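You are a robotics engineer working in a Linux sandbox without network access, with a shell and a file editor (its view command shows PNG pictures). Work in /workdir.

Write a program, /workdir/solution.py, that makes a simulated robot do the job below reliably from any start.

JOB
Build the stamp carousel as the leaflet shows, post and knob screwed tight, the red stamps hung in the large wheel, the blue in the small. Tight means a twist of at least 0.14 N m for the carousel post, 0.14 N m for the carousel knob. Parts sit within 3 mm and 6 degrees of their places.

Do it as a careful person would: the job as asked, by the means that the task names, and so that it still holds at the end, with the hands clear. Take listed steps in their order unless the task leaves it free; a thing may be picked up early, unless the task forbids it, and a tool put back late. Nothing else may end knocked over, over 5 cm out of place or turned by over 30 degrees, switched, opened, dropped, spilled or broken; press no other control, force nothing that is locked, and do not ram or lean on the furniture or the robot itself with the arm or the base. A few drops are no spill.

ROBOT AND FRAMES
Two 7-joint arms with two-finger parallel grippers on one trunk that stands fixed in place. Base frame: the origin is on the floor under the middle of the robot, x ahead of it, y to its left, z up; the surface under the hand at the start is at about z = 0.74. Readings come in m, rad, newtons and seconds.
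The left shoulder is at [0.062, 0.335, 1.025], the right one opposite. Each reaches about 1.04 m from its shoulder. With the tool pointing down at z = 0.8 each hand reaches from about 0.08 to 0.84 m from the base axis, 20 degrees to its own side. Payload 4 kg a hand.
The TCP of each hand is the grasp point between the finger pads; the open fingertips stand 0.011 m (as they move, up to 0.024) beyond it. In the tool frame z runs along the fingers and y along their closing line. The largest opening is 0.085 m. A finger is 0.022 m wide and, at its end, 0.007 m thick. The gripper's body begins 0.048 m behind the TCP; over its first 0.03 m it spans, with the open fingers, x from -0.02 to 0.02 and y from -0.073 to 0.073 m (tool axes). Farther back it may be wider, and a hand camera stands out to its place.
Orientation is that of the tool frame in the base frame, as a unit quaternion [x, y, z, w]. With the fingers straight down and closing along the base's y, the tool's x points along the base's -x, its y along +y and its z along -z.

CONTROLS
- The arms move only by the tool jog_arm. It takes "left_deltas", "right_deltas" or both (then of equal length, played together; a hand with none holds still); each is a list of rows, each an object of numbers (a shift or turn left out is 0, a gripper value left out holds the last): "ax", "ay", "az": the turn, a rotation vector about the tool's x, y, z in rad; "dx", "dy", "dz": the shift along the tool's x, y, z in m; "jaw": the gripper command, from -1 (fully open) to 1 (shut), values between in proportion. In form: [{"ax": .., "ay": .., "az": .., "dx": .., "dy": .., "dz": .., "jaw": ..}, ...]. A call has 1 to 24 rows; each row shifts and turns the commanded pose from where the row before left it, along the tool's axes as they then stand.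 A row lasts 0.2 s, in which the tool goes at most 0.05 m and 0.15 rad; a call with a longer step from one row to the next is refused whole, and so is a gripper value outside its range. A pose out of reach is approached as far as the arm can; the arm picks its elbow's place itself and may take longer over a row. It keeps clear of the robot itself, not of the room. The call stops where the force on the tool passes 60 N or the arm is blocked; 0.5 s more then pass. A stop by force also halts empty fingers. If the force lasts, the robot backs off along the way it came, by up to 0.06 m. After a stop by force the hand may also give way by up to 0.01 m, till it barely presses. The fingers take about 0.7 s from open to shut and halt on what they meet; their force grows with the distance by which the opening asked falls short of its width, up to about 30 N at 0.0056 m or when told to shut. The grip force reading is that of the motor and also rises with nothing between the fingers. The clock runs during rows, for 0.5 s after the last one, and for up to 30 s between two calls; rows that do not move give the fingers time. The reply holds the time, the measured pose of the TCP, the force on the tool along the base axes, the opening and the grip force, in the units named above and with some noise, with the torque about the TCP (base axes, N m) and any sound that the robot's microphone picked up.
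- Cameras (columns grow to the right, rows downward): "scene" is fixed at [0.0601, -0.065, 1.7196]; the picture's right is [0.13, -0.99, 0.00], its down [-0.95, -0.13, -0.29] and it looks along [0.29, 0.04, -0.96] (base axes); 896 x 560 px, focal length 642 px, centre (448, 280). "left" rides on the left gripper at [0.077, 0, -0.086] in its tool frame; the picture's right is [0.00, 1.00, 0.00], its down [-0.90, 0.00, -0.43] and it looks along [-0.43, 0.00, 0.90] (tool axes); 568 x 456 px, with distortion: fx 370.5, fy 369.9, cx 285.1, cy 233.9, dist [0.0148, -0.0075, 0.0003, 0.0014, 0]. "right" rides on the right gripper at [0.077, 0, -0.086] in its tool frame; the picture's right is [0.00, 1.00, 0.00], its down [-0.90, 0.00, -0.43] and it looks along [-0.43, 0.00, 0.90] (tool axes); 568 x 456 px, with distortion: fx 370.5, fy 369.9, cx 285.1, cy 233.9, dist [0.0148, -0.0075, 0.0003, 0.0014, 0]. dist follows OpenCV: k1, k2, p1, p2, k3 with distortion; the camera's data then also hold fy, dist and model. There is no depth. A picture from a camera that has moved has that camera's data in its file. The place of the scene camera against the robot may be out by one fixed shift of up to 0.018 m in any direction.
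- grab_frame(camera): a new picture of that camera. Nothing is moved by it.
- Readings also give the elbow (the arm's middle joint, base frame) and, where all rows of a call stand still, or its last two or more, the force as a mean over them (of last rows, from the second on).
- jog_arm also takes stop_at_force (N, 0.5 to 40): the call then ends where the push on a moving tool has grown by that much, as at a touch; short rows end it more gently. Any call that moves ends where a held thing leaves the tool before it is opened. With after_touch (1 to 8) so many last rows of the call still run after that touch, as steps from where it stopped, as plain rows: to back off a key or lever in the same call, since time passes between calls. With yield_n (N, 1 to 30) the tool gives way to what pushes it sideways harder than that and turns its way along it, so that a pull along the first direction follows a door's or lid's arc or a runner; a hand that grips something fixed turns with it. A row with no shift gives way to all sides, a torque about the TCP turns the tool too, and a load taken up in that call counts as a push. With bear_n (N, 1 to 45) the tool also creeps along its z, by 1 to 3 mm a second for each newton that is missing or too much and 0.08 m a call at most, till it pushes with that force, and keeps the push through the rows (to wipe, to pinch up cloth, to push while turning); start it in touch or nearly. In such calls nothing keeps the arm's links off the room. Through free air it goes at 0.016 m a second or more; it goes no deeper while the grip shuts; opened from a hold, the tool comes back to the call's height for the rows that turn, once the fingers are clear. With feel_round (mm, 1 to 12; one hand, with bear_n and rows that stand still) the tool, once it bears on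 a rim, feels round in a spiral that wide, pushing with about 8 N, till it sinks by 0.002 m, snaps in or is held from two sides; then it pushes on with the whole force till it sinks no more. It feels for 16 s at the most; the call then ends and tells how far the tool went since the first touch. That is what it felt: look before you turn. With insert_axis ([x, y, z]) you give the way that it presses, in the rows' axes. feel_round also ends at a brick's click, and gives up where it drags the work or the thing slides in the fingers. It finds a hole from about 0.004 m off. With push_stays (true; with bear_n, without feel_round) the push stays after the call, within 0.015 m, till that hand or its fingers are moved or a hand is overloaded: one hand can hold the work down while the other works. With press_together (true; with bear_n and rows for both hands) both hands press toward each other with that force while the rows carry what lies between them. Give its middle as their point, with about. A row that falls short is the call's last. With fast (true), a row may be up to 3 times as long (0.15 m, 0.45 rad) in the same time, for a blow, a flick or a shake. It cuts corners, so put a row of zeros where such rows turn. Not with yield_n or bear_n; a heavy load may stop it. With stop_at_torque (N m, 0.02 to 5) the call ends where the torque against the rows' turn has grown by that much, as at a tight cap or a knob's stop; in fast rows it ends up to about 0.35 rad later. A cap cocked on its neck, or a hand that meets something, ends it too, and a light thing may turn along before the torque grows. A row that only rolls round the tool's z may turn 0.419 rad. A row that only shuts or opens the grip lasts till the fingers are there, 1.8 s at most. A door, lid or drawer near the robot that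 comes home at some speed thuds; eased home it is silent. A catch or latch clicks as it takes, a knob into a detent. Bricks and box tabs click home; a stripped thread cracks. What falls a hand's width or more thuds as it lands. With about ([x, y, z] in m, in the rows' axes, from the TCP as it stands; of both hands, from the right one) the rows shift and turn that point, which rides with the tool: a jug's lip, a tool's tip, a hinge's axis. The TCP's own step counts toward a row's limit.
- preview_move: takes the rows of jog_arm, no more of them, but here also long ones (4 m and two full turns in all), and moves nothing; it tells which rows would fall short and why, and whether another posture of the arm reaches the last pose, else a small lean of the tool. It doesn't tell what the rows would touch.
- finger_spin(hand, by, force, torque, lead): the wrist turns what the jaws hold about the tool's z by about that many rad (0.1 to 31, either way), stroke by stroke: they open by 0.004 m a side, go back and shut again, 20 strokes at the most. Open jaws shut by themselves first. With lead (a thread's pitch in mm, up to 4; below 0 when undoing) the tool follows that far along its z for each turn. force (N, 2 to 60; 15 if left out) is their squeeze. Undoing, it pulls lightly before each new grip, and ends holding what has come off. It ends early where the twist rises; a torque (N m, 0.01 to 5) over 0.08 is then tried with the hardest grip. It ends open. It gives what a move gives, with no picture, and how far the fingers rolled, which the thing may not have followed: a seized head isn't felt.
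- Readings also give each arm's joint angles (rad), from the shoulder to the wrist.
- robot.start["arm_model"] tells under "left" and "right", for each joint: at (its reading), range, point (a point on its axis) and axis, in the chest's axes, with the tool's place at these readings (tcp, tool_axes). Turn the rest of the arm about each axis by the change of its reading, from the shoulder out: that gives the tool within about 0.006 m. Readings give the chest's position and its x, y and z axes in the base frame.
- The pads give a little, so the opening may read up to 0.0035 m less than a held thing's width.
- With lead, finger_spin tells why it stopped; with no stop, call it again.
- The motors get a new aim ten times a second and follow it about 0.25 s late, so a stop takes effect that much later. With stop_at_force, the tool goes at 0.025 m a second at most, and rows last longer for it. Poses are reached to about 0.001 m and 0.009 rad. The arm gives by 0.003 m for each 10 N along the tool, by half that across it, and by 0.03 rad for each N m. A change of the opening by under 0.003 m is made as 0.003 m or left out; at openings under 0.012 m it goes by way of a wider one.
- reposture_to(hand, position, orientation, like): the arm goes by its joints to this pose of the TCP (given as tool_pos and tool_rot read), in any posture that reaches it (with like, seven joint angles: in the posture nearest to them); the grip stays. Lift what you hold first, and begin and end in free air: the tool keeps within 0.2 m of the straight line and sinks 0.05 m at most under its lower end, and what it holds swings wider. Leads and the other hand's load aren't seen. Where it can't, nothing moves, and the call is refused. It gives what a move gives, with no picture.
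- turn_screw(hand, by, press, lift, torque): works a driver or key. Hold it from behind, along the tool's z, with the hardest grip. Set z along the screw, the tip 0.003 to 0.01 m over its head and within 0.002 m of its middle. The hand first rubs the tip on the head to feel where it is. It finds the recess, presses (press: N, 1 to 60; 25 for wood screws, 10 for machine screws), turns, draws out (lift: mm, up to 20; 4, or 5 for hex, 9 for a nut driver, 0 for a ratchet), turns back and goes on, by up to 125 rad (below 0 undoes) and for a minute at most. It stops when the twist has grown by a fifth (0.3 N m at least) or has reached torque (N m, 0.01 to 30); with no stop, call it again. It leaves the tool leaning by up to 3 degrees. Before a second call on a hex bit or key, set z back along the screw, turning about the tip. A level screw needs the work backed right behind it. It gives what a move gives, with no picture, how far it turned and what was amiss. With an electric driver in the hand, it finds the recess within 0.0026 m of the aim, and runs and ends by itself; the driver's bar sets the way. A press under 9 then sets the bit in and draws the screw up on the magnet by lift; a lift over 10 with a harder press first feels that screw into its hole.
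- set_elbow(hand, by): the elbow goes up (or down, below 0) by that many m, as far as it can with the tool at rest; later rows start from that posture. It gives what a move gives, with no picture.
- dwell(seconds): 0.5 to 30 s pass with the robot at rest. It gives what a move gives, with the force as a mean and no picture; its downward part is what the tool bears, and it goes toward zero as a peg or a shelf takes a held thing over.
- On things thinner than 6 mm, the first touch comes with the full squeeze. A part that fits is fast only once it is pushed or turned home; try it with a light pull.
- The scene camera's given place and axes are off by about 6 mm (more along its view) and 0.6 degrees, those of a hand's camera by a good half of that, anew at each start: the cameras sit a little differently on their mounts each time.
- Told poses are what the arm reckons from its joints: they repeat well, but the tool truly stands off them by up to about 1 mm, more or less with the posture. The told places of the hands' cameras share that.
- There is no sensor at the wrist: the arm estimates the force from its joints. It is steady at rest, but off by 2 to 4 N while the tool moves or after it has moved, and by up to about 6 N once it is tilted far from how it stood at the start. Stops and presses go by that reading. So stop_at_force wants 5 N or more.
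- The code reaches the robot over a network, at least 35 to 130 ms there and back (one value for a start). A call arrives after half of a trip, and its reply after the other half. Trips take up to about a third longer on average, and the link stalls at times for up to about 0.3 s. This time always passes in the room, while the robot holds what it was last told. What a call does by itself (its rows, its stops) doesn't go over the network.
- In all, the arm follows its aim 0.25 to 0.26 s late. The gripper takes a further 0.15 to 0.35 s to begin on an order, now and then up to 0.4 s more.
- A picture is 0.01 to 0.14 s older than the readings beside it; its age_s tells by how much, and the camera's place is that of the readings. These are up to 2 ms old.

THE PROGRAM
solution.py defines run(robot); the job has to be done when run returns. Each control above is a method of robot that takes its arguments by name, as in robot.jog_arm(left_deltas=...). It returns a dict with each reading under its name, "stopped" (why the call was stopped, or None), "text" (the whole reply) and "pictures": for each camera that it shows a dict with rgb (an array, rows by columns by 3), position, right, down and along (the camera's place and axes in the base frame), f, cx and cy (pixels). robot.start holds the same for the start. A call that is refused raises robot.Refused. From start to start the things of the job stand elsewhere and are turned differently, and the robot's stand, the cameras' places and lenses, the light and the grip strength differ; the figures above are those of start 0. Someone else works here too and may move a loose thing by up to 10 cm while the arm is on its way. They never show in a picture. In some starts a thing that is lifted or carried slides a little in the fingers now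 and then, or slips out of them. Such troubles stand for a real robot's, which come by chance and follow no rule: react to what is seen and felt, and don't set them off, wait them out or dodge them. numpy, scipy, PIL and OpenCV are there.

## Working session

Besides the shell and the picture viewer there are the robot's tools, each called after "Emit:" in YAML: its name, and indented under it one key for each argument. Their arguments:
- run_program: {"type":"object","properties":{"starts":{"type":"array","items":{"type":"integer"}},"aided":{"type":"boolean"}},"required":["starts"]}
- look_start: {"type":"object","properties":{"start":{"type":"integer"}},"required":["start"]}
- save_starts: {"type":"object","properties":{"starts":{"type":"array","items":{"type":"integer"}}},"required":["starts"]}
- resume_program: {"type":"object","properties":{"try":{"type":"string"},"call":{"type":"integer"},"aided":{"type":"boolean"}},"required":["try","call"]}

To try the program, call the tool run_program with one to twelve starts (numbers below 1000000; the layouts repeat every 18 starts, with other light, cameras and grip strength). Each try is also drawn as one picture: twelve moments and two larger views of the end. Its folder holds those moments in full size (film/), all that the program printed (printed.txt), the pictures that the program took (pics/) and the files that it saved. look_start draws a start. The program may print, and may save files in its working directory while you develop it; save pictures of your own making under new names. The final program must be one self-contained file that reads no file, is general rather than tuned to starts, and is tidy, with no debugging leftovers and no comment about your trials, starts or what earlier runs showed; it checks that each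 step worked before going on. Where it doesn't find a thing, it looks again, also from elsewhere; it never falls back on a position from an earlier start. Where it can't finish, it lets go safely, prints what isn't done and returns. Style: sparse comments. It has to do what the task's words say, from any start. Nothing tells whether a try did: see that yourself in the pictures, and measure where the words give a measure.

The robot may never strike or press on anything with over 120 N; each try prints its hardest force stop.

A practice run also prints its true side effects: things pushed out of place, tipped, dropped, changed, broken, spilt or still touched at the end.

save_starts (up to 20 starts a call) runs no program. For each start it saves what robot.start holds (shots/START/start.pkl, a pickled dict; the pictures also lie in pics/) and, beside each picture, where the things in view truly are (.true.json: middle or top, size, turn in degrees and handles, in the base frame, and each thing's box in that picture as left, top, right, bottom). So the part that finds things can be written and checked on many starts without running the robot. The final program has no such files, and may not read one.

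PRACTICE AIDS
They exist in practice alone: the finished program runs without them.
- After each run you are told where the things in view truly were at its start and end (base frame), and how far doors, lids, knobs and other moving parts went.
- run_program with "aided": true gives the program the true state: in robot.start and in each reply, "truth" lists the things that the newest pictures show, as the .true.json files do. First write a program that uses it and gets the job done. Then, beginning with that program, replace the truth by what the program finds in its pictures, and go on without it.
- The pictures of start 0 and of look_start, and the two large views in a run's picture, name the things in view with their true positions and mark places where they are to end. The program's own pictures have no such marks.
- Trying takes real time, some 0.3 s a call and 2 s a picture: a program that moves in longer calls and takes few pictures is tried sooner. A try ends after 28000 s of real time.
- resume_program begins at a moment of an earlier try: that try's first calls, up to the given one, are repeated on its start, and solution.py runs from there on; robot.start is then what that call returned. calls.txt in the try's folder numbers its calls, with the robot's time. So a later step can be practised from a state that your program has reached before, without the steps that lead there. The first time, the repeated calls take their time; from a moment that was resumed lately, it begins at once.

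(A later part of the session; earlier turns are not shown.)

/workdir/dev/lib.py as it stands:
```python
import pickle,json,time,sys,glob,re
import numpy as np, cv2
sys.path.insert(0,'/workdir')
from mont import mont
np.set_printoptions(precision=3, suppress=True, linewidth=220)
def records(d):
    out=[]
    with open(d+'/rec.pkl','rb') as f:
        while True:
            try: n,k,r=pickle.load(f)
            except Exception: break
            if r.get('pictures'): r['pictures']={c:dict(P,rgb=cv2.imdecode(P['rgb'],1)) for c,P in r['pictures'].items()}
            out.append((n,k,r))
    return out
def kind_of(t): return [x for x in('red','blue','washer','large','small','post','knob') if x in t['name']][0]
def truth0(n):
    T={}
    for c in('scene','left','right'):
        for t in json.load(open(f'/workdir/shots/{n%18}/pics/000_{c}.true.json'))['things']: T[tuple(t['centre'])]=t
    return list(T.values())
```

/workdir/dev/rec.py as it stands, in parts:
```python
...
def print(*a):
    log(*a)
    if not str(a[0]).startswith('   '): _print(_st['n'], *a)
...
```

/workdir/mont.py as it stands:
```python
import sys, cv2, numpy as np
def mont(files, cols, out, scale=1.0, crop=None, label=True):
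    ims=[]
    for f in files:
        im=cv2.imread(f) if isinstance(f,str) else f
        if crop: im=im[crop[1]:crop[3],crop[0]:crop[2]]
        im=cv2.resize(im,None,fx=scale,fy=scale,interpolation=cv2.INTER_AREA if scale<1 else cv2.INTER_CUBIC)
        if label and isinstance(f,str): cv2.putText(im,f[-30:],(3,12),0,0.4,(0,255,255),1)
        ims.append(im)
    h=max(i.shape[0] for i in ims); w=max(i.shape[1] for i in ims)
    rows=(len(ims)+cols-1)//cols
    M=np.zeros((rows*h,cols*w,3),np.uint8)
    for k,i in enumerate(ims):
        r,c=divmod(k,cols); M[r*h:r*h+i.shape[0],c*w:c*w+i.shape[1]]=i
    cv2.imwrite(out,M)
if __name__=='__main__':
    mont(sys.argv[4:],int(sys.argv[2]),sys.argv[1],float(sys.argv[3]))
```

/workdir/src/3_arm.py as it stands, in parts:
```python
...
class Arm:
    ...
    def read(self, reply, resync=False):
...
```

Emit:
run_program:
  starts: [102,112,113,114,115,116,117,118,119,120,121,122]
  aided: true

```text
start 102: the program ran to its end; ended at 984 s after 444 calls; force stops 0; side effects: none; picture: runs/020_start102/film.png
truly, at the start (base frame, m): brass washer middle [0.488, -0.185, 0.759], turned -90.0 degrees; large wheel middle [0.494, 0.154, 0.76], turned 170.0 degrees; red knob stamp middle [0.331, 0.307, 0.752], turned 176.0 degrees; red knob stamp middle [0.328, 0.179, 0.78], turned -6.0 degrees; red knob stamp middle [0.308, -0.034, 0.78], turned 106.0 degrees; red knob stamp middle [0.421, 0.295, 0.771], turned -30.0 degrees; red knob stamp middle [0.311, 0.085, 0.78], turned 63.0 degrees; red knob stamp middle [0.572, -0.024, 0.78], turned -127.0 degrees; brass washer middle [0.428, -0.185, 0.759], turned -90.0 degrees; small wheel middle [0.533, -0.275, 0.76], turned -90.0 degrees;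 blue knob stamp middle [0.58, -0.088, 0.78], turned 171.0 degrees; blue knob stamp middle [0.29, -0.253, 0.771], turned -129.0 degrees; blue knob stamp middle [0.317, 0.019, 0.78], turned 165.0 degrees; blue knob stamp middle [0.363, -0.204, 0.78], turned -54.0 degrees; carousel post middle [0.563, -0.18, 0.806], turned 90.0 degrees; carousel knob middle [0.311, -0.129, 0.765], turned 123.0 degrees
truly, at the end (base frame, m): large wheel middle [0.474, -0.04, 0.845], turned 148.0 degrees; red knob stamp middle [0.423, -0.009, 0.826], turned -59.0 degrees; red knob stamp middle [0.421, -0.069, 0.826], turned 53.0 degrees; red knob stamp middle [0.472, -0.1, 0.826], turned 120.0 degrees; red knob stamp middle [0.476, 0.019, 0.826], turned -32.0 degrees; red knob stamp middle [0.526, -0.012, 0.826], turned -56.0 degrees; red knob stamp middle [0.524, -0.071, 0.826], turned 22.0 degrees; small wheel middle [0.473, -0.04, 0.948], turned -90.0 degrees; blue knob stamp middle [0.436, -0.04, 0.929], turned 156.0 degrees; blue knob stamp middle [0.474, -0.077, 0.929], turned -145.0 degrees; blue knob stamp middle [0.473, -0.002, 0.929], turned 166.0 degrees; blue knob stamp middle [0.511, -0.039, 0.929], turned 99.0 degrees; carousel post middle [0.473, -0.04, 0.914], turned 82.0 degrees; carousel knob middle [0.473, -0.04, 0.977], turned 125.0 degrees; folded yellow t-shirt middle [0.463, -0.485, 0.771], turned -89.0 degrees; folded yellow t-shirt middle [0.473, -0.48, 0.75], turned -91.0 degrees
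443 The carousel is built.
real 1687 cpu 48

start 112: the program ran to its end; ended at 955 s after 420 calls; force stops 0; side effects: none; picture: runs/020_start112/film.png
truly, at the start (base frame, m): brass washer middle [0.438, -0.085, 0.759], turned -90.0 degrees; large wheel middle [0.471, 0.27, 0.76], turned -90.0 degrees; red knob stamp middle [0.339, 0.4, 0.771], turned 138.0 degrees; red knob stamp middle [0.54, 0.077, 0.78], turned 55.0 degrees; red knob stamp middle [0.286, 0.046, 0.78], turned 48.0 degrees; red knob stamp middle [0.284, 0.4, 0.771], turned -12.0 degrees; red knob stamp middle [0.514, 0.154, 0.78], turned -160.0 degrees; red knob stamp middle [0.287, 0.149, 0.78], turned -47.0 degrees; brass washer middle [0.378, -0.085, 0.759], turned -90.0 degrees; small wheel middle [0.442, -0.191, 0.76], turned 5.0 degrees; blue knob stamp middle [0.299, -0.229, 0.78], turned -149.0 degrees; blue knob stamp middle [0.239, -0.135, 0.771], turned -88.0 degrees; blue knob stamp middle [0.312, -0.09, 0.78], turned 101.0 degrees; blue knob stamp middle [0.32, -0.028, 0.78], turned -91.0 degrees; carousel post middle [0.513, -0.08, 0.806], turned 90.0 degrees; carousel knob middle [0.428, -0.038, 0.765], turned -117.0 degrees
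truly, at the end (base frame, m): large wheel middle [0.423, 0.06, 0.845], turned -90.0 degrees; red knob stamp middle [0.423, 0.119, 0.826], turned 168.0 degrees; red knob stamp middle [0.475, 0.09, 0.826], turned -78.0 degrees; red knob stamp middle [0.423, 0.001, 0.826], turned 61.0 degrees; red knob stamp middle [0.475, 0.031, 0.826], turned 63.0 degrees; red knob stamp middle [0.371, 0.03, 0.826], turned -131.0 degrees; red knob stamp middle [0.372, 0.09, 0.826], turned 13.0 degrees; small wheel middle [0.423, 0.06, 0.948], turned -2.0 degrees; blue knob stamp middle [0.421, 0.023, 0.929], turned -151.0 degrees; blue knob stamp middle [0.386, 0.061, 0.929], turned -103.0 degrees; blue knob stamp middle [0.46, 0.059, 0.929], turned 37.0 degrees; blue knob stamp middle [0.424, 0.097, 0.929], turned -107.0 degrees; carousel post middle [0.423, 0.06, 0.914], turned 94.0 degrees; carousel knob middle [0.423, 0.06, 0.977], turned -98.0 degrees; folded yellow t-shirt middle [0.413, -0.385, 0.771], turned -89.0 degrees; folded yellow t-shirt middle [0.423, -0.38, 0.75], turned -91.0 degrees
419 The carousel is built.
real 1688 cpu 45

start 113: the program ran to its end; ended at 1052 s after 469 calls; force stops 0; side effects: none; picture: runs/020_start113/film.png
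truly, at the start (base frame, m): brass washer middle [0.488, -0.035, 0.759], turned -90.0 degrees; large wheel middle [0.513, 0.276, 0.76], turned -174.0 degrees; red knob stamp middle [0.41, 0.446, 0.771], turned 23.0 degrees; red knob stamp middle [0.338, 0.315, 0.78], turned -90.0 degrees; red knob stamp middle [0.393, 0.279, 0.78], turned 44.0 degrees; red knob stamp middle [0.346, 0.407, 0.78], turned -153.0 degrees; red knob stamp middle [0.32, 0.082, 0.78], turned 94.0 degrees; red knob stamp middle [0.638, 0.128, 0.752], turned -86.0 degrees; brass washer middle [0.428, -0.035, 0.759], turned -90.0 degrees; small wheel middle [0.533, -0.125, 0.76], turned -90.0 degrees; blue knob stamp middle [0.3, -0.203, 0.771], turned -4.0 degrees; blue knob stamp middle [0.313, -0.035, 0.78], turned -76.0 degrees; blue knob stamp middle [0.386, 0.048, 0.78], turned -21.0 degrees; blue knob stamp middle [0.307, -0.139, 0.78], turned -11.0 degrees; carousel post middle [0.563, -0.03, 0.806], turned 90.0 degrees; carousel knob middle [0.381, -0.03, 0.765], turned 98.0 degrees
truly, at the end (base frame, m): large wheel middle [0.472, 0.111, 0.845], turned 149.0 degrees; red knob stamp middle [0.421, 0.142, 0.826], turned 22.0 degrees; red knob stamp middle [0.42, 0.083, 0.826], turned -30.0 degrees; red knob stamp middle [0.525, 0.14, 0.826], turned -1.0 degrees; red knob stamp middle [0.473, 0.171, 0.826], turned -139.0 degrees; red knob stamp middle [0.526, 0.08, 0.826], turned 93.0 degrees; red knob stamp middle [0.472, 0.052, 0.826], turned 84.0 degrees; small wheel middle [0.472, 0.111, 0.948], turned -93.0 degrees; blue knob stamp middle [0.471, 0.072, 0.929], turned -13.0 degrees; blue knob stamp middle [0.435, 0.112, 0.929], turned -4.0 degrees; blue knob stamp middle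 [0.475, 0.148, 0.929], turned -14.0 degrees; blue knob stamp middle [0.509, 0.108, 0.929], turned -59.0 degrees; carousel post middle [0.472, 0.111, 0.914], turned 78.0 degrees; carousel knob middle [0.472, 0.111, 0.977], turned 100.0 degrees; folded yellow t-shirt middle [0.463, -0.335, 0.771], turned -89.0 degrees; folded yellow t-shirt middle [0.473, -0.33, 0.75], turned -91.0 degrees
469 The carousel is built.
real 1754 cpu 75

start 114: the program ran to its end; ended at 1052 s after 465 calls; force stops 0; side effects: none; picture: runs/020_start114/film.png
truly, at the start (base frame, m): brass washer middle [0.488, -0.035, 0.759], turned -90.0 degrees; large wheel middle [0.542, 0.27, 0.76], turned -92.0 degrees; red knob stamp middle [0.315, 0.438, 0.771], turned -26.0 degrees; red knob stamp middle [0.344, 0.251, 0.78], turned -150.0 degrees; red knob stamp middle [0.558, 0.138, 0.78], turned -170.0 degrees; red knob stamp middle [0.503, 0.451, 0.771], turned 155.0 degrees; red knob stamp middle [0.398, 0.315, 0.78], turned -90.0 degrees; red knob stamp middle [0.41, 0.016, 0.78], turned -134.0 degrees; brass washer middle [0.428, -0.035, 0.759], turned -90.0 degrees; small wheel middle [0.533, -0.125, 0.76], turned -90.0 degrees; blue knob stamp middle [0.32, 0.151, 0.78], turned 32.0 degrees; blue knob stamp middle [0.381, -0.161, 0.78], turned 3.0 degrees; blue knob stamp middle [0.446, -0.127, 0.78], turned 117.0 degrees; blue knob stamp middle [0.338, -0.102, 0.78], turned -136.0 degrees; carousel post middle [0.563, -0.03, 0.806], turned 90.0 degrees; carousel knob middle [0.288, 0.095, 0.756], turned -46.0 degrees
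truly, at the end (base frame, m): large wheel middle [0.473, 0.11, 0.845], turned -92.0 degrees; red knob stamp middle [0.475, 0.17, 0.826], turned -28.0 degrees; red knob stamp middle [0.471, 0.051, 0.826], turned 48.0 degrees; red knob stamp middle [0.421, 0.082, 0.826], turned -98.0 degrees; red knob stamp middle [0.424, 0.142, 0.826], turned 155.0 degrees; red knob stamp middle [0.527, 0.139, 0.826], turned -136.0 degrees; red knob stamp middle [0.524, 0.078, 0.826], turned -61.0 degrees; small wheel middle [0.473, 0.11, 0.948], turned -91.0 degrees; blue knob stamp middle [0.474, 0.148, 0.929], turned 14.0 degrees; blue knob stamp middle [0.512, 0.109, 0.929], turned -2.0 degrees; blue knob stamp middle [0.473, 0.073, 0.929], turned 118.0 degrees; blue knob stamp middle [0.436, 0.112, 0.929], turned -57.0 degrees; carousel post middle [0.473, 0.11, 0.914], turned 92.0 degrees; carousel knob middle [0.473, 0.11, 0.977], turned -42.0 degrees; folded yellow t-shirt middle [0.463, -0.335, 0.771], turned -89.0 degrees; folded yellow t-shirt middle [0.473, -0.331, 0.75], turned -91.0 degrees
355 Trouble: the blue stamp slipped out of the fingers.
464 The carousel is built.
real 1769 cpu 50

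start 115: the program ran to its end; ended at 1048 s after 667 calls; force stops 0; side effects: none; picture: runs/020_start115/film.png
truly, at the start (base frame, m): brass washer middle [0.488, -0.035, 0.759], turned -90.0 degrees; large wheel middle [0.521, 0.32, 0.76], turned -90.0 degrees; red knob stamp middle [0.405, 0.352, 0.78], turned -116.0 degrees; red knob stamp middle [0.377, 0.265, 0.78], turned -17.0 degrees; red knob stamp middle [0.505, 0.027, 0.78], turned -90.0 degrees; red knob stamp middle [0.341, 0.443, 0.771], turned -134.0 degrees; red knob stamp middle [0.35, 0.133, 0.78], turned 12.0 degrees; red knob stamp middle [0.316, 0.223, 0.78], turned 160.0 degrees; brass washer middle [0.428, -0.035, 0.759], turned -90.0 degrees; small wheel middle [0.533, -0.125, 0.76], turned -90.0 degrees; blue knob stamp middle [0.368, 0.053, 0.78], turned 135.0 degrees; blue knob stamp middle [0.312, 0.055, 0.78], turned 93.0 degrees; blue knob stamp middle [0.335, -0.04, 0.78], turned 128.0 degrees; blue knob stamp middle [0.403, -0.155, 0.78], turned -90.0 degrees; carousel post middle [0.563, -0.03, 0.806], turned 90.0 degrees; carousel knob middle [0.305, -0.177, 0.765], turned -12.0 degrees
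truly, at the end (base frame, m): large wheel middle [0.473, 0.11, 0.845], turned -90.0 degrees; red knob stamp middle [0.474, 0.05, 0.826], turned 5.0 degrees; red knob stamp middle [0.422, 0.139, 0.826], turned 73.0 degrees; red knob stamp middle [0.422, 0.08, 0.826], turned -46.0 degrees; red knob stamp middle [0.473, 0.169, 0.826], turned -120.0 degrees; red knob stamp middle [0.527, 0.079, 0.826], turned 6.0 degrees; red knob stamp middle [0.525, 0.139, 0.826], turned 159.0 degrees; small wheel middle [0.474, 0.11, 0.948], turned -91.0 degrees; blue knob stamp middle [0.475, 0.147, 0.929], turned 121.0 degrees; blue knob stamp middle [0.437, 0.11, 0.929], turned -179.0 degrees; blue knob stamp middle [0.473, 0.073, 0.929], turned 9.0 degrees; blue knob stamp middle [0.635, 0.102, 0.761], turned -93.0 degrees; carousel post middle [0.473, 0.11, 0.914], turned 76.0 degrees; carousel knob middle [0.305, -0.177, 0.765], turned -12.0 degrees; folded yellow t-shirt middle [0.463, -0.335, 0.771], turned -89.0 degrees
137 Trouble: the red stamp slipped out of the fingers.
374 Trouble: the blue stamp slipped out of the fingers.
416 Trouble: the blue stamp slipped out of the fingers.
434 Trouble: no hand can get at the blue stamp.
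453 Trouble: no hand can get at the blue stamp.
472 Trouble: no hand can get at the blue stamp.
496 Trouble: the blue stamp is not where it was.
528 Trouble: no hand can get at the blue stamp.
547 Trouble: no hand can get at the blue stamp.
572 Trouble: the blue stamp is not where it was.
596 Trouble: the blue stamp is not where it was.
628 Trouble: no hand can get at the blue stamp.
647 Trouble: no hand can get at the blue stamp.
666 Trouble: no hand can get at the blue stamp.
666 Stopped: the blue stamp could not be put in place. Not done: blue stamps, knob, the last check.
real 1707 cpu 128

start 116: the program ran to its end; ended at 1619 s after 1472 calls; force stops 0; side effects: none; picture: runs/020_start116/film.png
truly, at the start (base frame, m): brass washer middle [0.488, -0.235, 0.759], turned -90.0 degrees; large wheel middle [0.521, 0.12, 0.76], turned -90.0 degrees; red knob stamp middle [0.368, 0.245, 0.771], turned 20.0 degrees; red knob stamp middle [0.385, 0.097, 0.78], turned 110.0 degrees; red knob stamp middle [0.324, -0.124, 0.78], turned -129.0 degrees; red knob stamp middle [0.418, 0.189, 0.78], turned 8.0 degrees; red knob stamp middle [0.349, -0.009, 0.78], turned 4.0 degrees; red knob stamp middle [0.598, -0.006, 0.78], turned -176.0 degrees; brass washer middle [0.428, -0.235, 0.759], turned -90.0 degrees; small wheel middle [0.538, -0.346, 0.76], turned -89.0 degrees; blue knob stamp middle [0.317, -0.2, 0.78], turned 39.0 degrees; blue knob stamp middle [0.427, -0.371, 0.78], turned -123.0 degrees; blue knob stamp middle [0.499, -0.182, 0.78], turned 149.0 degrees; blue knob stamp middle [0.351, -0.31, 0.78], turned 15.0 degrees; carousel post middle [0.563, -0.23, 0.806], turned 90.0 degrees; carousel knob middle [0.552, -0.001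, 0.765], turned 173.0 degrees
truly, at the end (base frame, m): large wheel middle [0.473, -0.09, 0.845], turned -89.0 degrees; red knob stamp middle [0.472, -0.031, 0.826], turned 51.0 degrees; red knob stamp middle [0.421, -0.062, 0.826], turned 53.0 degrees; red knob stamp middle [0.525, -0.119, 0.826], turned 167.0 degrees; red knob stamp middle [0.524, -0.059, 0.826], turned 126.0 degrees; folded yellow t-shirt middle [0.463, -0.535, 0.771], turned -89.0 degrees; folded yellow t-shirt middle [0.473, -0.53, 0.75], turned -91.0 degrees
1471 The carousel is built.
real 2796 cpu 209

start 117: the program ran to its end; ended at 1082 s after 538 calls; force stops 0; side effects: none; picture: runs/020_start117/film.png
truly, at the start (base frame, m): brass washer middle [0.488, -0.135, 0.759], turned -90.0 degrees; large wheel middle [0.521, 0.22, 0.76], turned -90.0 degrees; red knob stamp middle [0.404, 0.366, 0.752], turned -158.0 degrees; red knob stamp middle [0.338, 0.215, 0.78], turned -90.0 degrees; red knob stamp middle [0.578, 0.107, 0.78], turned 145.0 degrees; red knob stamp middle [0.315, 0.351, 0.771], turned 153.0 degrees; red knob stamp middle [0.313, 0.074, 0.78], turned 151.0 degrees; red knob stamp middle [0.642, -0.026, 0.766], turned 21.0 degrees; brass washer middle [0.428, -0.135, 0.759], turned -90.0 degrees; small wheel middle [0.544, -0.215, 0.76], turned 178.0 degrees; blue knob stamp middle [0.442, -0.176, 0.78], turned -171.0 degrees; blue knob stamp middle [0.46, -0.089, 0.78], turned 112.0 degrees; blue knob stamp middle [0.351, -0.032, 0.78], turned -79.0 degrees; blue knob stamp middle [0.311, -0.073, 0.78], turned 93.0 degrees; carousel post middle [0.563, -0.13, 0.806], turned 90.0 degrees; carousel knob middle [0.355, 0.127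, 0.765], turned 122.0 degrees
truly, at the end (base frame, m): large wheel middle [0.473, 0.01, 0.845], turned -90.0 degrees; red knob stamp middle [0.422, 0.04, 0.826], turned 71.0 degrees; red knob stamp middle [0.422, -0.02, 0.826], turned -72.0 degrees; red knob stamp middle [0.524, -0.02, 0.826], turned -156.0 degrees; red knob stamp middle [0.473, 0.07, 0.826], turned 167.0 degrees; red knob stamp middle [0.473, -0.049, 0.826], turned -179.0 degrees; red knob stamp middle [0.527, 0.04, 0.826], turned 179.0 degrees; small wheel middle [0.473, 0.01, 0.948], turned 180.0 degrees; blue knob stamp middle [0.472, -0.027, 0.929], turned -170.0 degrees; blue knob stamp middle [0.436, 0.011, 0.929], turned 112.0 degrees; blue knob stamp middle [0.473, 0.048, 0.929], turned -51.0 degrees; blue knob stamp middle [0.51, 0.009, 0.929], turned 29.0 degrees; carousel post middle [0.473, 0.01, 0.914], turned 86.0 degrees; carousel knob middle [0.473, 0.01, 0.977], turned 174.0 degrees; folded yellow t-shirt middle [0.463, -0.435, 0.771], turned -89.0 degrees
537 The carousel is built.
real 1825 cpu 68

start 118: the program ran to its end; ended at 1072 s after 485 calls; force stops 0; side effects: none; picture: runs/020_start118/film.png
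truly, at the start (base frame, m): brass washer middle [0.488, -0.085, 0.759], turned -90.0 degrees; large wheel middle [0.521, 0.27, 0.76], turned -90.0 degrees; red knob stamp middle [0.438, 0.39, 0.771], turned 106.0 degrees; red knob stamp middle [0.395, 0.183, 0.78], turned 145.0 degrees; red knob stamp middle [0.432, -0.035, 0.78], turned -158.0 degrees; red knob stamp middle [0.297, 0.375, 0.771], turned 23.0 degrees; red knob stamp middle [0.319, 0.15, 0.78], turned -23.0 degrees; red knob stamp middle [0.321, 0.062, 0.78], turned 106.0 degrees; brass washer middle [0.428, -0.085, 0.759], turned -90.0 degrees; small wheel middle [0.503, -0.177, 0.76], turned -179.0 degrees; blue knob stamp middle [0.358, -0.215, 0.78], turned 167.0 degrees; blue knob stamp middle [0.384, -0.017, 0.78], turned -70.0 degrees; blue knob stamp middle [0.338, -0.004, 0.78], turned 158.0 degrees; blue knob stamp middle [0.34, -0.09, 0.78], turned -14.0 degrees; carousel post middle [0.563, -0.08, 0.806], turned 90.0 degrees; carousel knob middle [0.56, 0.09, 0.765], turned -102.0 degrees
truly, at the end (base frame, m): large wheel middle [0.473, 0.059, 0.845], turned -88.0 degrees; red knob stamp middle [0.472, 0.119, 0.826], turned 107.0 degrees; red knob stamp middle [0.422, 0.088, 0.826], turned 145.0 degrees; red knob stamp middle [0.475, -0.001, 0.826], turned -77.0 degrees; red knob stamp middle [0.423, 0.029, 0.826], turned 87.0 degrees; red knob stamp middle [0.524, 0.09, 0.826], turned -139.0 degrees; red knob stamp middle [0.525, 0.032, 0.826], turned -177.0 degrees; small wheel middle [0.473, 0.059, 0.948], turned -179.0 degrees; blue knob stamp middle [0.474, 0.022, 0.929], turned 150.0 degrees; blue knob stamp middle [0.436, 0.058, 0.929], turned -82.0 degrees; blue knob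 stamp middle [0.472, 0.096, 0.929], turned 146.0 degrees; blue knob stamp middle [0.511, 0.059, 0.929], turned -75.0 degrees; carousel post middle [0.473, 0.059, 0.914], turned 69.0 degrees; carousel knob middle [0.473, 0.059, 0.977], turned -60.0 degrees; folded yellow t-shirt middle [0.463, -0.385, 0.771], turned -89.0 degrees; folded yellow t-shirt middle [0.473, -0.38, 0.75], turned -91.0 degrees
60 Trouble: the knob slipped out of the fingers.
283 Trouble: the post slid in the fingers.
484 The carousel is built.
real 1803 cpu 62

start 119: the program ran to its end; ended at 1009 s after 428 calls; force stops 0; side effects: none; picture: runs/020_start119/film.png
truly, at the start (base frame, m): brass washer middle [0.488, -0.135, 0.759], turned -90.0 degrees; large wheel middle [0.521, 0.22, 0.76], turned -90.0 degrees; red knob stamp middle [0.349, 0.307, 0.78], turned -61.0 degrees; red knob stamp middle [0.316, 0.202, 0.78], turned 138.0 degrees; red knob stamp middle [0.356, 0.043, 0.78], turned 99.0 degrees; red knob stamp middle [0.415, 0.274, 0.78], turned -90.0 degrees; red knob stamp middle [0.593, 0.088, 0.78], turned -113.0 degrees; red knob stamp middle [0.376, -0.1, 0.78], turned 0.0 degrees; brass washer middle [0.428, -0.135, 0.759], turned -90.0 degrees; small wheel middle [0.533, -0.225, 0.76], turned -90.0 degrees; blue knob stamp middle [0.381, -0.22, 0.78], turned -161.0 degrees; blue knob stamp middle [0.4, -0.274, 0.78], turned -52.0 degrees; blue knob stamp middle [0.37, -0.145, 0.78], turned -3.0 degrees; blue knob stamp middle [0.447, -0.179, 0.78], turned 47.0 degrees; carousel post middle [0.563, -0.13, 0.806], turned 90.0 degrees; carousel knob middle [0.305, -0.048, 0.765], turned 29.0 degrees
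truly, at the end (base frame, m): large wheel middle [0.471, 0.008, 0.845], turned -84.0 degrees; red knob stamp middle [0.465, 0.067, 0.826], turned -37.0 degrees; red knob stamp middle [0.424, -0.027, 0.826], turned -157.0 degrees; red knob stamp middle [0.417, 0.033, 0.826], turned -24.0 degrees; small wheel middle [0.471, 0.009, 0.948], turned -78.0 degrees; blue knob stamp middle [0.435, 0.001, 0.929], turned -171.0 degrees; blue knob stamp middle [0.478, -0.029, 0.929], turned -34.0 degrees; blue knob stamp middle [0.463, 0.045, 0.929], turned -13.0 degrees; blue knob stamp middle [0.507, 0.016, 0.929], turned -156.0 degrees; carousel knob middle [0.471, 0.009, 0.977], turned 105.0 degrees; folded yellow t-shirt middle [0.463, -0.435, 0.771], turned -89.0 degrees
367 Trouble: the knob slipped out of the fingers.
427 The carousel is built.
real 1778 cpu 48

start 120: the program ran to its end; ended at 992 s after 438 calls; force stops 0; side effects: none; picture: runs/020_start120/film.png
truly, at the start (base frame, m): brass washer middle [0.488, -0.185, 0.759], turned -90.0 degrees; large wheel middle [0.494, 0.154, 0.76], turned 170.0 degrees; red knob stamp middle [0.331, 0.307, 0.752], turned 176.0 degrees; red knob stamp middle [0.328, 0.179, 0.78], turned -6.0 degrees; red knob stamp middle [0.308, -0.034, 0.78], turned 106.0 degrees; red knob stamp middle [0.421, 0.295, 0.771], turned -30.0 degrees; red knob stamp middle [0.311, 0.085, 0.78], turned 63.0 degrees; red knob stamp middle [0.572, -0.024, 0.78], turned -127.0 degrees; brass washer middle [0.428, -0.185, 0.759], turned -90.0 degrees; small wheel middle [0.533, -0.275, 0.76], turned -90.0 degrees; blue knob stamp middle [0.58, -0.088, 0.78], turned 171.0 degrees; blue knob stamp middle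 [0.29, -0.253, 0.771], turned -129.0 degrees; blue knob stamp middle [0.317, 0.019, 0.78], turned 165.0 degrees; blue knob stamp middle [0.363, -0.204, 0.78], turned -54.0 degrees; carousel post middle [0.563, -0.18, 0.806], turned 90.0 degrees; carousel knob middle [0.311, -0.129, 0.765], turned 123.0 degrees
truly, at the end (base frame, m): large wheel middle [0.473, -0.04, 0.845], turned 150.0 degrees; red knob stamp middle [0.421, -0.01, 0.826], turned -115.0 degrees; red knob stamp middle [0.421, -0.07, 0.826], turned 38.0 degrees; red knob stamp middle [0.472, -0.1, 0.826], turned 121.0 degrees; red knob stamp middle [0.473, 0.02, 0.826], turned -31.0 degrees; red knob stamp middle [0.525, -0.011, 0.826], turned 49.0 degrees; red knob stamp middle [0.523, -0.071, 0.826], turned 23.0 degrees; small wheel middle [0.472, -0.04, 0.948], turned -87.0 degrees; blue knob stamp middle [0.435, -0.042, 0.929], turned 159.0 degrees; blue knob stamp middle [0.474, -0.077, 0.929], turned -142.0 degrees; blue knob stamp middle [0.47, -0.003, 0.929], turned 151.0 degrees; blue knob stamp middle [0.509, -0.038, 0.929], turned 88.0 degrees; carousel post middle [0.473, -0.04, 0.914], turned 82.0 degrees; carousel knob middle [0.473, -0.04, 0.977], turned 126.0 degrees; folded yellow t-shirt middle [0.463, -0.485, 0.771], turned -89.0 degrees; folded yellow t-shirt middle [0.473, -0.48, 0.75], turned -91.0 degrees
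437 The carousel is built.
real 1704 cpu 50

start 121: the program ran to its end; ended at 948 s after 429 calls; force stops 0; side effects: none; picture: runs/020_start121/film.png
truly, at the start (base frame, m): brass washer middle [0.538, -0.085, 0.759], turned -90.0 degrees; large wheel middle [0.571, 0.27, 0.76], turned -90.0 degrees; red knob stamp middle [0.463, 0.475, 0.771], turned 74.0 degrees; red knob stamp middle [0.375, 0.142, 0.78], turned -20.0 degrees; red knob stamp middle [0.404, 0.264, 0.78], turned -49.0 degrees; red knob stamp middle [0.415, 0.375, 0.771], turned -26.0 degrees; red knob stamp middle [0.41, -0.061, 0.78], turned 70.0 degrees; red knob stamp middle [0.423, -0.108, 0.78], turned 166.0 degrees; brass washer middle [0.478, -0.085, 0.759], turned -90.0 degrees; small wheel middle [0.583, -0.175, 0.76], turned -90.0 degrees; blue knob stamp middle [0.371, -0.224, 0.78], turned -27.0 degrees; blue knob stamp middle [0.362, -0.069, 0.78], turned 67.0 degrees; blue knob stamp middle [0.629, -0.024, 0.78], turned 99.0 degrees; blue knob stamp middle [0.501, -0.232, 0.78], turned -99.0 degrees; carousel post middle [0.613, -0.08, 0.806], turned 90.0 degrees; carousel knob middle [0.723, 0.022, 0.758], turned 84.0 degrees
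truly, at the end (base frame, m): large wheel middle [0.523, 0.061, 0.845], turned -91.0 degrees; red knob stamp middle [0.525, 0.12, 0.826], turned 75.0 degrees; red knob stamp middle [0.575, 0.089, 0.826], turned -139.0 degrees; red knob stamp middle [0.472, 0.032, 0.826], turned 10.0 degrees; red knob stamp middle [0.472, 0.091, 0.826], turned 19.0 degrees; red knob stamp middle [0.575, 0.03, 0.826], turned 91.0 degrees; red knob stamp middle [0.522, 0.001, 0.826], turned -180.0 degrees; small wheel middle [0.523, 0.061, 0.948], turned -89.0 degrees; blue knob stamp middle [0.523, 0.024, 0.929], turned -27.0 degrees; blue knob stamp middle [0.56, 0.062, 0.929], turned -23.0 degrees; blue knob stamp middle [0.522, 0.099, 0.929], turned 84.0 degrees; blue knob stamp middle [0.486, 0.061, 0.929], turned -114.0 degrees; carousel post middle [0.523, 0.061, 0.914], turned 86.0 degrees; carousel knob middle [0.523, 0.061, 0.977], turned 143.0 degrees; folded yellow t-shirt middle [0.513, -0.384, 0.771], turned -89.0 degrees; folded yellow t-shirt middle [0.523, -0.38, 0.75], turned -91.0 degrees
428 The carousel is built.
real 1664 cpu 45

start 122: the program ran to its end; ended at 944 s after 415 calls; force stops 0; side effects: none; picture: runs/020_start122/film.png
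truly, at the start (base frame, m): brass washer middle [0.538, -0.085, 0.759], turned -90.0 degrees; large wheel middle [0.571, 0.27, 0.76], turned -90.0 degrees; red knob stamp middle [0.367, 0.324, 0.78], turned 147.0 degrees; red knob stamp middle [0.45, 0.264, 0.78], turned 78.0 degrees; red knob stamp middle [0.356, 0.034, 0.78], turned 35.0 degrees; red knob stamp middle [0.454, 0.359, 0.78], turned -62.0 degrees; red knob stamp middle [0.386, 0.15, 0.78], turned -162.0 degrees; red knob stamp middle [0.623, 0.114, 0.78], turned -71.0 degrees; brass washer middle [0.478, -0.085, 0.759], turned -90.0 degrees; small wheel middle [0.583, -0.175, 0.76], turned -90.0 degrees; blue knob stamp middle [0.368, -0.121, 0.78], turned -104.0 degrees; blue knob stamp middle [0.41, 0.056, 0.78], turned -174.0 degrees; blue knob stamp middle [0.438, -0.057, 0.78], turned 86.0 degrees; blue knob stamp middle [0.392, -0.015, 0.78], turned -104.0 degrees; carousel post middle [0.613, -0.08, 0.806], turned 90.0 degrees; carousel knob middle [0.461, -0.221, 0.765], turned -89.0 degrees
truly, at the end (base frame, m): large wheel middle [0.523, 0.06, 0.845], turned -93.0 degrees; red knob stamp middle [0.526, 0.119, 0.826], turned 174.0 degrees; red knob stamp middle [0.471, 0.032, 0.826], turned 132.0 degrees; red knob stamp middle [0.474, 0.092, 0.826], turned -35.0 degrees; small wheel middle [0.523, 0.06, 0.948], turned -90.0 degrees; blue knob stamp middle [0.522, 0.023, 0.929], turned -89.0 degrees; blue knob stamp middle [0.522, 0.098, 0.929], turned -173.0 degrees; blue knob stamp middle [0.56, 0.06, 0.929], turned -6.0 degrees; blue knob stamp middle [0.485, 0.06, 0.929], turned -43.0 degrees; carousel post middle [0.523, 0.06, 0.914], turned -152.0 degrees; folded yellow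 t-shirt middle [0.513, -0.384, 0.771], turned -89.0 degrees
414 The carousel is built.
real 1571 cpu 47
```

```bash
cd /workdir; grep -v '   try' runs/020_start116/log.txt | cut -c1-200 | grep -e pick -e mount -e hang -e 'set down' -e spun -e drag -e cannot -e inspected | awk '{print}' | cut -c1-150 | head -90; grep -c cannot runs/020_start116/log.txt
```

```text
  42   59 pick blue right [ 0.5   -0.182  0.819 -3.142  0.   ] room 0.0192 142
  54   72 set down blue right [ 0.453 -0.29   0.82  -3.142  0.002] [ 0.452 -0.29   0.749] 0.1620562077560545
  59   78 pick washer right [ 0.488 -0.235  0.778 -2.618  0.   ] room 0.0097 6
  72   95 mount washer right [ 0.474 -0.09   0.893 -1.074 -0.003] off [0.341 0.127]
  78  107    mounted [0.218 0.026 0.   ] 0.55 0.81
  84  119 pick large left [0.522 0.121 0.78  0.785 0.   ] room 0.03 22
  96  135 mount large left [ 0.474 -0.09   0.904  0.786  0.004] off [ 0.185 -0.323]
 102  147    mounted [-0.26  -0.292  0.   ] 0.77 0.79
 104  152 pick red left [ 0.368  0.246  0.81   1.047 -0.   ] room 0.0166 22
 117  171 hang red 1 left [ 0.474 -0.03   0.865  1.573  0.001] off [-0.299 -1.099  0.301] [1.2, 0.5, 0.4]
 122  178 pick red left [ 0.418  0.19   0.819  1.833 -0.   ] room 0.03 23
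 135  196 hang red 2 left [ 0.423 -0.061  0.865  2.615 -0.005] off [-0.366 -0.59  -0.398] [1.2, -0.3, 0.7]
 141  209 pick red right [ 0.324 -0.124  0.819 -1.833 -0.   ] room 0.0145 22
 153  226 hang red 4 right [ 0.474 -0.151  0.865 -1.569  0.002] off [0.168 0.143 0.8  ] [-0.7, 1.0, 1.3]
 157  229    cannot right [ 0.349 -0.009  0.85  -2.356 -0.   ] 2
 158  229    cannot right [ 0.349 -0.009  0.85  -2.094 -0.   ] 2
 159  229    cannot right [ 0.349 -0.009  0.85  -1.833 -0.   ] 2
 160  229    cannot right [ 0.349 -0.009  0.85  -1.571 -0.   ] 2
 161  229    cannot right [ 0.349 -0.009  0.85  -2.618 -0.   ] 2
 162  229    cannot right [ 0.349 -0.009  0.85  -2.88  -0.   ] 2
 163  229    cannot right [ 0.349 -0.009  0.85  -1.309 -0.   ] 2
 164  229    cannot right [ 0.349 -0.009  0.85  -3.142 -0.   ] 2
 165  229    cannot right [ 0.349 -0.009  0.85  -1.047 -0.   ] 2
 166  229    cannot right [ 0.349 -0.009  0.85  -3.403 -0.   ] 2
 167  229    cannot right [ 0.349 -0.009  0.85  -0.785 -0.   ] 2
 168  229    cannot right [ 0.349 -0.009  0.85  -3.665 -0.   ] 2
 169  229    cannot right [ 0.349 -0.009  0.85  -0.524 -0.   ] 2
 170  229    cannot right [ 0.349 -0.009  0.85  -3.927 -0.   ] 2
 171  229    cannot right [ 0.349 -0.009  0.85  -0.262 -0.   ] 2
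 172  229    cannot right [ 0.349 -0.009  0.85  -4.189 -0.   ] 2
 173  229    cannot right [ 0.349 -0.009  0.85   0.    -0.   ] 2
 174  229    cannot right [ 0.349 -0.009  0.85  -4.451 -0.   ] 2
 175  229    cannot right [ 0.349 -0.009  0.85   0.262 -0.   ] 2
 176  229    cannot right [ 0.349 -0.009  0.85  -4.712 -0.   ] 2
 177  229    cannot right [ 0.349 -0.009  0.85   0.524 -0.   ] 2
 178  229    cannot right [ 0.349 -0.009  0.85  -4.974 -0.   ] 2
 179  229    cannot right [ 0.349 -0.009  0.85  -1.571  0.   ] 2
 180  229    cannot right [ 0.349 -0.009  0.85  -1.833  0.   ] 2
 181  229    cannot right [ 0.349 -0.009  0.85  -2.094  0.   ] 2
 182  229    cannot right [ 0.349 -0.009  0.85  -1.309  0.   ] 2
 183  229    cannot right [ 0.349 -0.009  0.85  -2.356  0.   ] 2
 184  229    cannot right [ 0.349 -0.009  0.85  -2.618  0.   ] 2
 185  229    cannot right [ 0.349 -0.009  0.85  -2.88   0.   ] 2
 186  229    cannot right [ 0.349 -0.009  0.85  -1.047  0.   ] 2
 187  229    cannot right [ 0.349 -0.009  0.85  -3.142  0.   ] 2
 188  229    cannot right [ 0.349 -0.009  0.85  -0.785  0.   ] 2
 191  248 pick red left [ 0.349 -0.009  0.819  1.833  0.   ] room 0.0244 184
 203  260 set down red left [0.434 0.049 0.82  2.094 0.003] [0.434 0.049 0.75 ] 0.04157854893753871
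 208  268    cannot right [ 0.599 -0.006  0.85  -2.356 -0.   ] 2
 209  268    cannot right [ 0.599 -0.006  0.85  -2.094 -0.   ] 2
 210  268    cannot right [ 0.599 -0.006  0.85  -2.618 -0.   ] 2
 211  268    cannot right [ 0.599 -0.006  0.85  -1.833 -0.   ] 2
 212  268    cannot right [ 0.599 -0.006  0.85  -2.88  -0.   ] 2
 213  268    cannot right [ 0.599 -0.006  0.85  -1.571 -0.   ] 2
 214  268    cannot right [ 0.599 -0.006  0.85  -3.142 -0.   ] 2
 215  268    cannot right [ 0.599 -0.006  0.85  -1.309 -0.   ] 2
 216  268    cannot right [ 0.599 -0.006  0.85  -3.403 -0.   ] 2
 217  268    cannot right [ 0.599 -0.006  0.85  -1.047 -0.   ] 2
 218  268    cannot right [ 0.599 -0.006  0.85  -3.665 -0.   ] 2
 219  268    cannot right [ 0.599 -0.006  0.85  -0.785 -0.   ] 2
 220  268    cannot right [ 0.599 -0.006  0.85  -3.927 -0.   ] 2
 221  268    cannot right [ 0.599 -0.006  0.85  -0.524 -0.   ] 2
 222  268    cannot right [ 0.599 -0.006  0.85  -4.189 -0.   ] 2
 223  268    cannot right [ 0.599 -0.006  0.85  -0.262 -0.   ] 2
 224  268    cannot right [ 0.599 -0.006  0.85  -4.451 -0.   ] 2
 225  268    cannot right [ 0.599 -0.006  0.85   0.    -0.   ] 2
 226  268    cannot right [ 0.599 -0.006  0.85  -4.712 -0.   ] 2
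 227  268    cannot right [ 0.599 -0.006  0.85   0.262 -0.   ] 2
 228  268    cannot right [ 0.599 -0.006  0.85  -4.974 -0.   ] 2
 229  268    cannot right [ 0.599 -0.006  0.85  -5.236 -0.   ] 2
 230  268    cannot right [ 0.599 -0.006  0.85  -1.833  0.   ] 2
 231  268    cannot right [ 0.599 -0.006  0.85  -2.094  0.   ] 2
 232  268    cannot right [ 0.599 -0.006  0.85  -1.571  0.   ] 2
 233  268    cannot right [ 0.599 -0.006  0.85  -2.356  0.   ] 2
 234  268    cannot right [ 0.599 -0.006  0.85  -1.309  0.   ] 2
 235  268    cannot right [ 0.599 -0.006  0.85  -2.618  0.   ] 2
 236  268    cannot right [ 0.599 -0.006  0.85  -1.047  0.   ] 2
 237  268    cannot right [ 0.599 -0.006  0.85  -2.88   0.   ] 2
 238  268    cannot right [ 0.599 -0.006  0.85  -0.785  0.   ] 2
 239  268    cannot right [ 0.599 -0.006  0.85  -3.142  0.   ] 2
 240  268    cannot right [ 0.599 -0.006  0.85  -3.403  0.   ] 2
 241  268    cannot right [ 0.599 -0.006  0.85  -0.524  0.   ] 2
 242  268    cannot right [ 0.599 -0.006  0.85  -3.665  0.   ] 2
 243  268    cannot right [ 0.599 -0.006  0.85  -3.927  0.   ] 2
 244  268    cannot right [ 0.599 -0.006  0.85  -4.189  0.   ] 2
 246  282 pick red right [ 0.598 -0.009  0.821 -2.094  0.3  ] room 0.0157 147
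 254  288    cannot right [ 0.513  0.067  0.852 -2.094  0.304] 3
 255  288    cannot right [ 0.512  0.047  0.852 -2.094  0.304] 3
 256  288    cannot right [ 0.493  0.087  0.852 -2.094  0.304] 3
 257  288    cannot right [ 0.533  0.067  0.852 -2.094  0.304] 3
729
```

View /workdir/runs/020_start116/film.png

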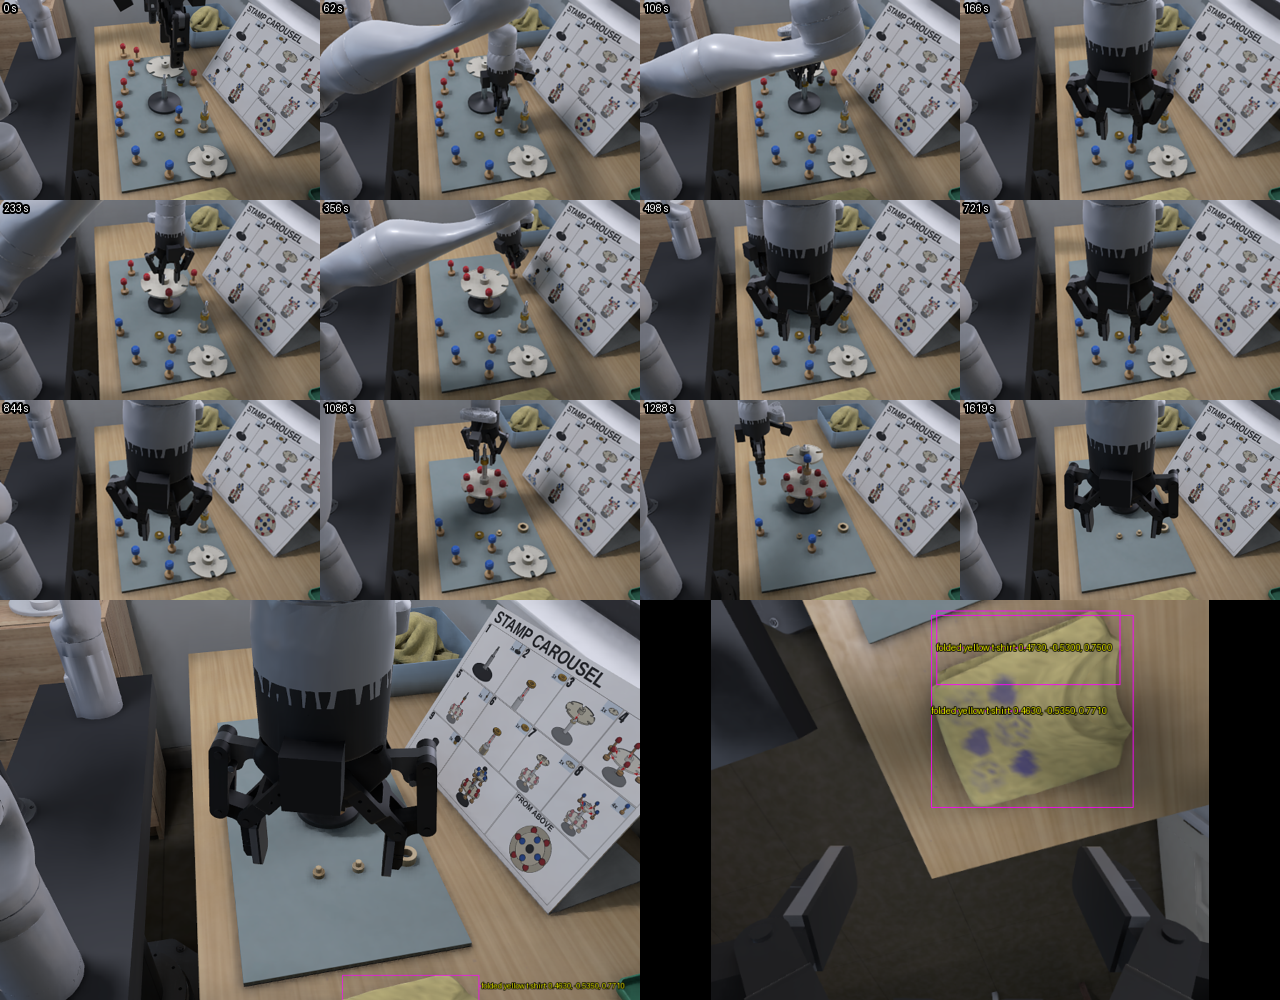

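```bash
cd /workdir && grep 'fall short' runs/020_start116/log.txt | cut -c1-330 | awk 'NR%60==1'; python - <<'EOF'
exec(open('dev/lib.py').read())
R=records('runs/020_start116')
for i,(n,k,r) in enumerate(R[:260]):
    if 'right_deltas' in k and n=='jog_arm' and i>100: print(i,r['right_tool_pos'],r['right_joint angles'],r['right_elbow'],'L',r['left_elbow'],r['left_joint angles'])
print(R[157][2]['text'])
print(R[0][2]['arm_model']['right']['range'])
EOF
```

```text
 157  229       | right hand would fall short: row 1, 2, 3 (row 1: joint 1 at its end (1 is at the shoulder); short by 0.037 m and 0.157 rad; another posture of the arm reaches the last pose)
 236  268       | right hand would fall short: row 2, 3, 4 (row 2: joint 1 at its end (1 is at the shoulder); short by 0.093 m and 0.14 rad; another posture of the arm reaches the last pose)
 313  302       | right hand would fall short: row 1, 2, 3, 4 (row 1: joint 1 at its end (1 is at the shoulder); short by 0.002 m and 0.244 rad; another posture of the arm reaches the last pose)
 390  334       | right hand would fall short: row 1, 2, 3, 4 (row 1: joint 1 at its end (1 is at the shoulder); short by 0.002 m and 0.14 rad; another posture of the arm reaches the last pose)
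 467  370       | right hand would fall short: row 1, 2, 3, 4 (row 1: joint 1 at its end (1 is at the shoulder); short by 0.001 m and 0.768 rad; another posture of the arm reaches the last pose)
 556  431       | right hand would fall short: row 1, 2, 3, 4 (row 1: joint 1 at its end (1 is at the shoulder); short by 0.009 m and 0.698 rad; another posture of the arm reaches the last pose)
 692  577       | right hand would fall short: row 2, 3, 4 (row 2: joint 1 at its end (1 is at the shoulder); short by 0.092 m and 0.07 rad; another posture of the arm reaches the last pose)
 788  643       | right hand would fall short: row 2, 3, 4 (row 2: joint 1 at its end (1 is at the shoulder); short by 0.092 m and 0.105 rad; another posture of the arm reaches the last pose)
 884  708       | right hand would fall short: row 2, 3, 4 (row 2: joint 1 at its end (1 is at the shoulder); short by 0.091 m and 0.105 rad; another posture of the arm reaches the last pose)
 980  774       | right hand would fall short: row 3, 4, 5 (row 3: joint 1 at its end (1 is at the shoulder); short by 0.092 m and 0.506 rad; another posture of the arm reaches the last pose)
1076  842       | right hand would fall short: row 2, 3, 4 (row 2: joint 1 at its end (1 is at the shoulder); short by 0.092 m and 0.279 rad; another posture of the arm reaches the last pose)
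1170  904       | right hand would fall short: row 1, 2, 3 (row 1: joint 1 at its end (1 is at the shoulder); short by 0.004 m and 0.75 rad; another posture of the arm reaches the last pose)
1249  947       | right hand would fall short: row 2, 3, 4 (row 2: joint 1 at its end (1 is at the shoulder); short by 0.093 m and 0.244 rad; another posture of the arm reaches the last pose)
141 [0.3231, -0.1243, 0.8502] [2.986, -0.599, 2.073, 2.183, 0.761, 0.798, -0.105] [0.2921, -0.3512, 1.376] L [0.107, 0.352, 1.4419] [-0.335, 0.12, 0.176, 1.621, -0.021, 1.4, 1.758]
143 [0.3235, -0.1248, 0.8188] [3.032, -0.682, 2.121, 2.218, 0.909, 0.749, -0.236] [0.3208, -0.3439, 1.355] L [0.107, 0.352, 1.4419] [-0.335, 0.12, 0.176, 1.621, -0.021, 1.4, 1.758]
145 [0.3236, -0.1247, 0.8189] [3.032, -0.682, 2.121, 2.218, 0.909, 0.749, -0.236] [0.3208, -0.3439, 1.355] L [0.107, 0.352, 1.4419] [-0.335, 0.12, 0.176, 1.621, -0.021, 1.4, 1.758]
147 [0.3235, -0.1247, 0.8492] [2.96, -0.635, 2.016, 2.185, 0.812, 0.831, -0.159] [0.3041, -0.3599, 1.3672] L [0.107, 0.352, 1.4419] [-0.335, 0.122, 0.176, 1.621, -0.021, 1.4, 1.758]
150 [0.4743, -0.1901, 0.8781] [2.702, -0.824, 1.929, 1.826, 0.86, 1.133, 0.504] [0.3419, -0.447, 1.315] L [0.107, 0.352, 1.4419] [-0.335, 0.12, 0.176, 1.621, -0.021, 1.4, 1.758]
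152 [0.4739, -0.1513, 0.8781] [2.81, -0.838, 1.948, 1.778, 0.86, 1.148, 0.435] [0.357, -0.4169, 1.3109] L [0.107, 0.352, 1.4419] [-0.335, 0.12, 0.176, 1.621, -0.021, 1.4, 1.758]
153 [0.4742, -0.1512, 0.8657] [2.819, -0.857, 1.965, 1.792, 0.883, 1.126, 0.419] [0.362, -0.4161, 1.3047] L [0.107, 0.352, 1.4419] [-0.335, 0.12, 0.176, 1.621, -0.021, 1.4, 1.758]
154 [0.4742, -0.1512, 0.8659] [2.817, -0.857, 1.965, 1.791, 0.883, 1.126, 0.419] [0.362, -0.4161, 1.3047] L [0.107, 0.352, 1.4419] [-0.335, 0.12, 0.176, 1.621, -0.021, 1.4, 1.758]
155 [0.4741, -0.1509, 0.9062] [2.794, -0.798, 1.915, 1.74, 0.806, 1.203, 0.473] [0.3438, -0.4179, 1.323] L [0.107, 0.352, 1.4419] [-0.335, 0.122, 0.176, 1.621, -0.021, 1.4, 1.758]
189 [0.3793, -0.5004, 1.0791] [1.585, -0.646, 1.356, 1.649, 0.632, 1.63, 1.014] [0.0739, -0.5782, 1.365] L [0.107, 0.352, 1.4419] [-0.335, 0.12, 0.176, 1.62, -0.021, 1.4, 1.758]
246 [0.5963, -0.0077, 0.8509] [2.988, -1.14, 1.859, 1.456, 1.148, 1.061, -0.154] [0.437, -0.375, 1.206] L [0.1039, 0.3561, 1.4419] [-0.433, 0.12, 0.065, 1.62, -0.007, 1.4, 1.742]
248 [0.5961, -0.0084, 0.8216] [2.99, -1.176, 1.894, 1.482, 1.192, 1.012, -0.18] [0.4439, -0.3751, 1.192] L [0.1039, 0.3561, 1.4419] [-0.433, 0.12, 0.065, 1.62, -0.007, 1.4, 1.742]
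250 [0.5959, -0.0083, 0.8216] [2.99, -1.176, 1.894, 1.482, 1.192, 1.012, -0.18] [0.4439, -0.3751, 1.192] L [0.1039, 0.3561, 1.4419] [-0.433, 0.12, 0.065, 1.62, -0.007, 1.4, 1.742]
252 [0.5956, -0.0081, 0.8522] [2.985, -1.138, 1.855, 1.459, 1.148, 1.063, -0.155] [0.4371, -0.3763, 1.207] L [0.1039, 0.3561, 1.4419] [-0.433, 0.12, 0.065, 1.62, -0.007, 1.4, 1.742]
right hand would fall short: row 1, 2, 3 (row 1: joint 1 at its end (1 is at the shoulder); short by 0.037 m and 0.157 rad; another posture of the arm reaches the last pose)
[[-3.05433, 3.05433], [-2.19911, 2.19911], [-3.05433, 3.05433], [0.03491, 2.53073], [-3.05433, 3.05433], [-2.04204, 2.04204], [-3.05433, 3.05433]]
```

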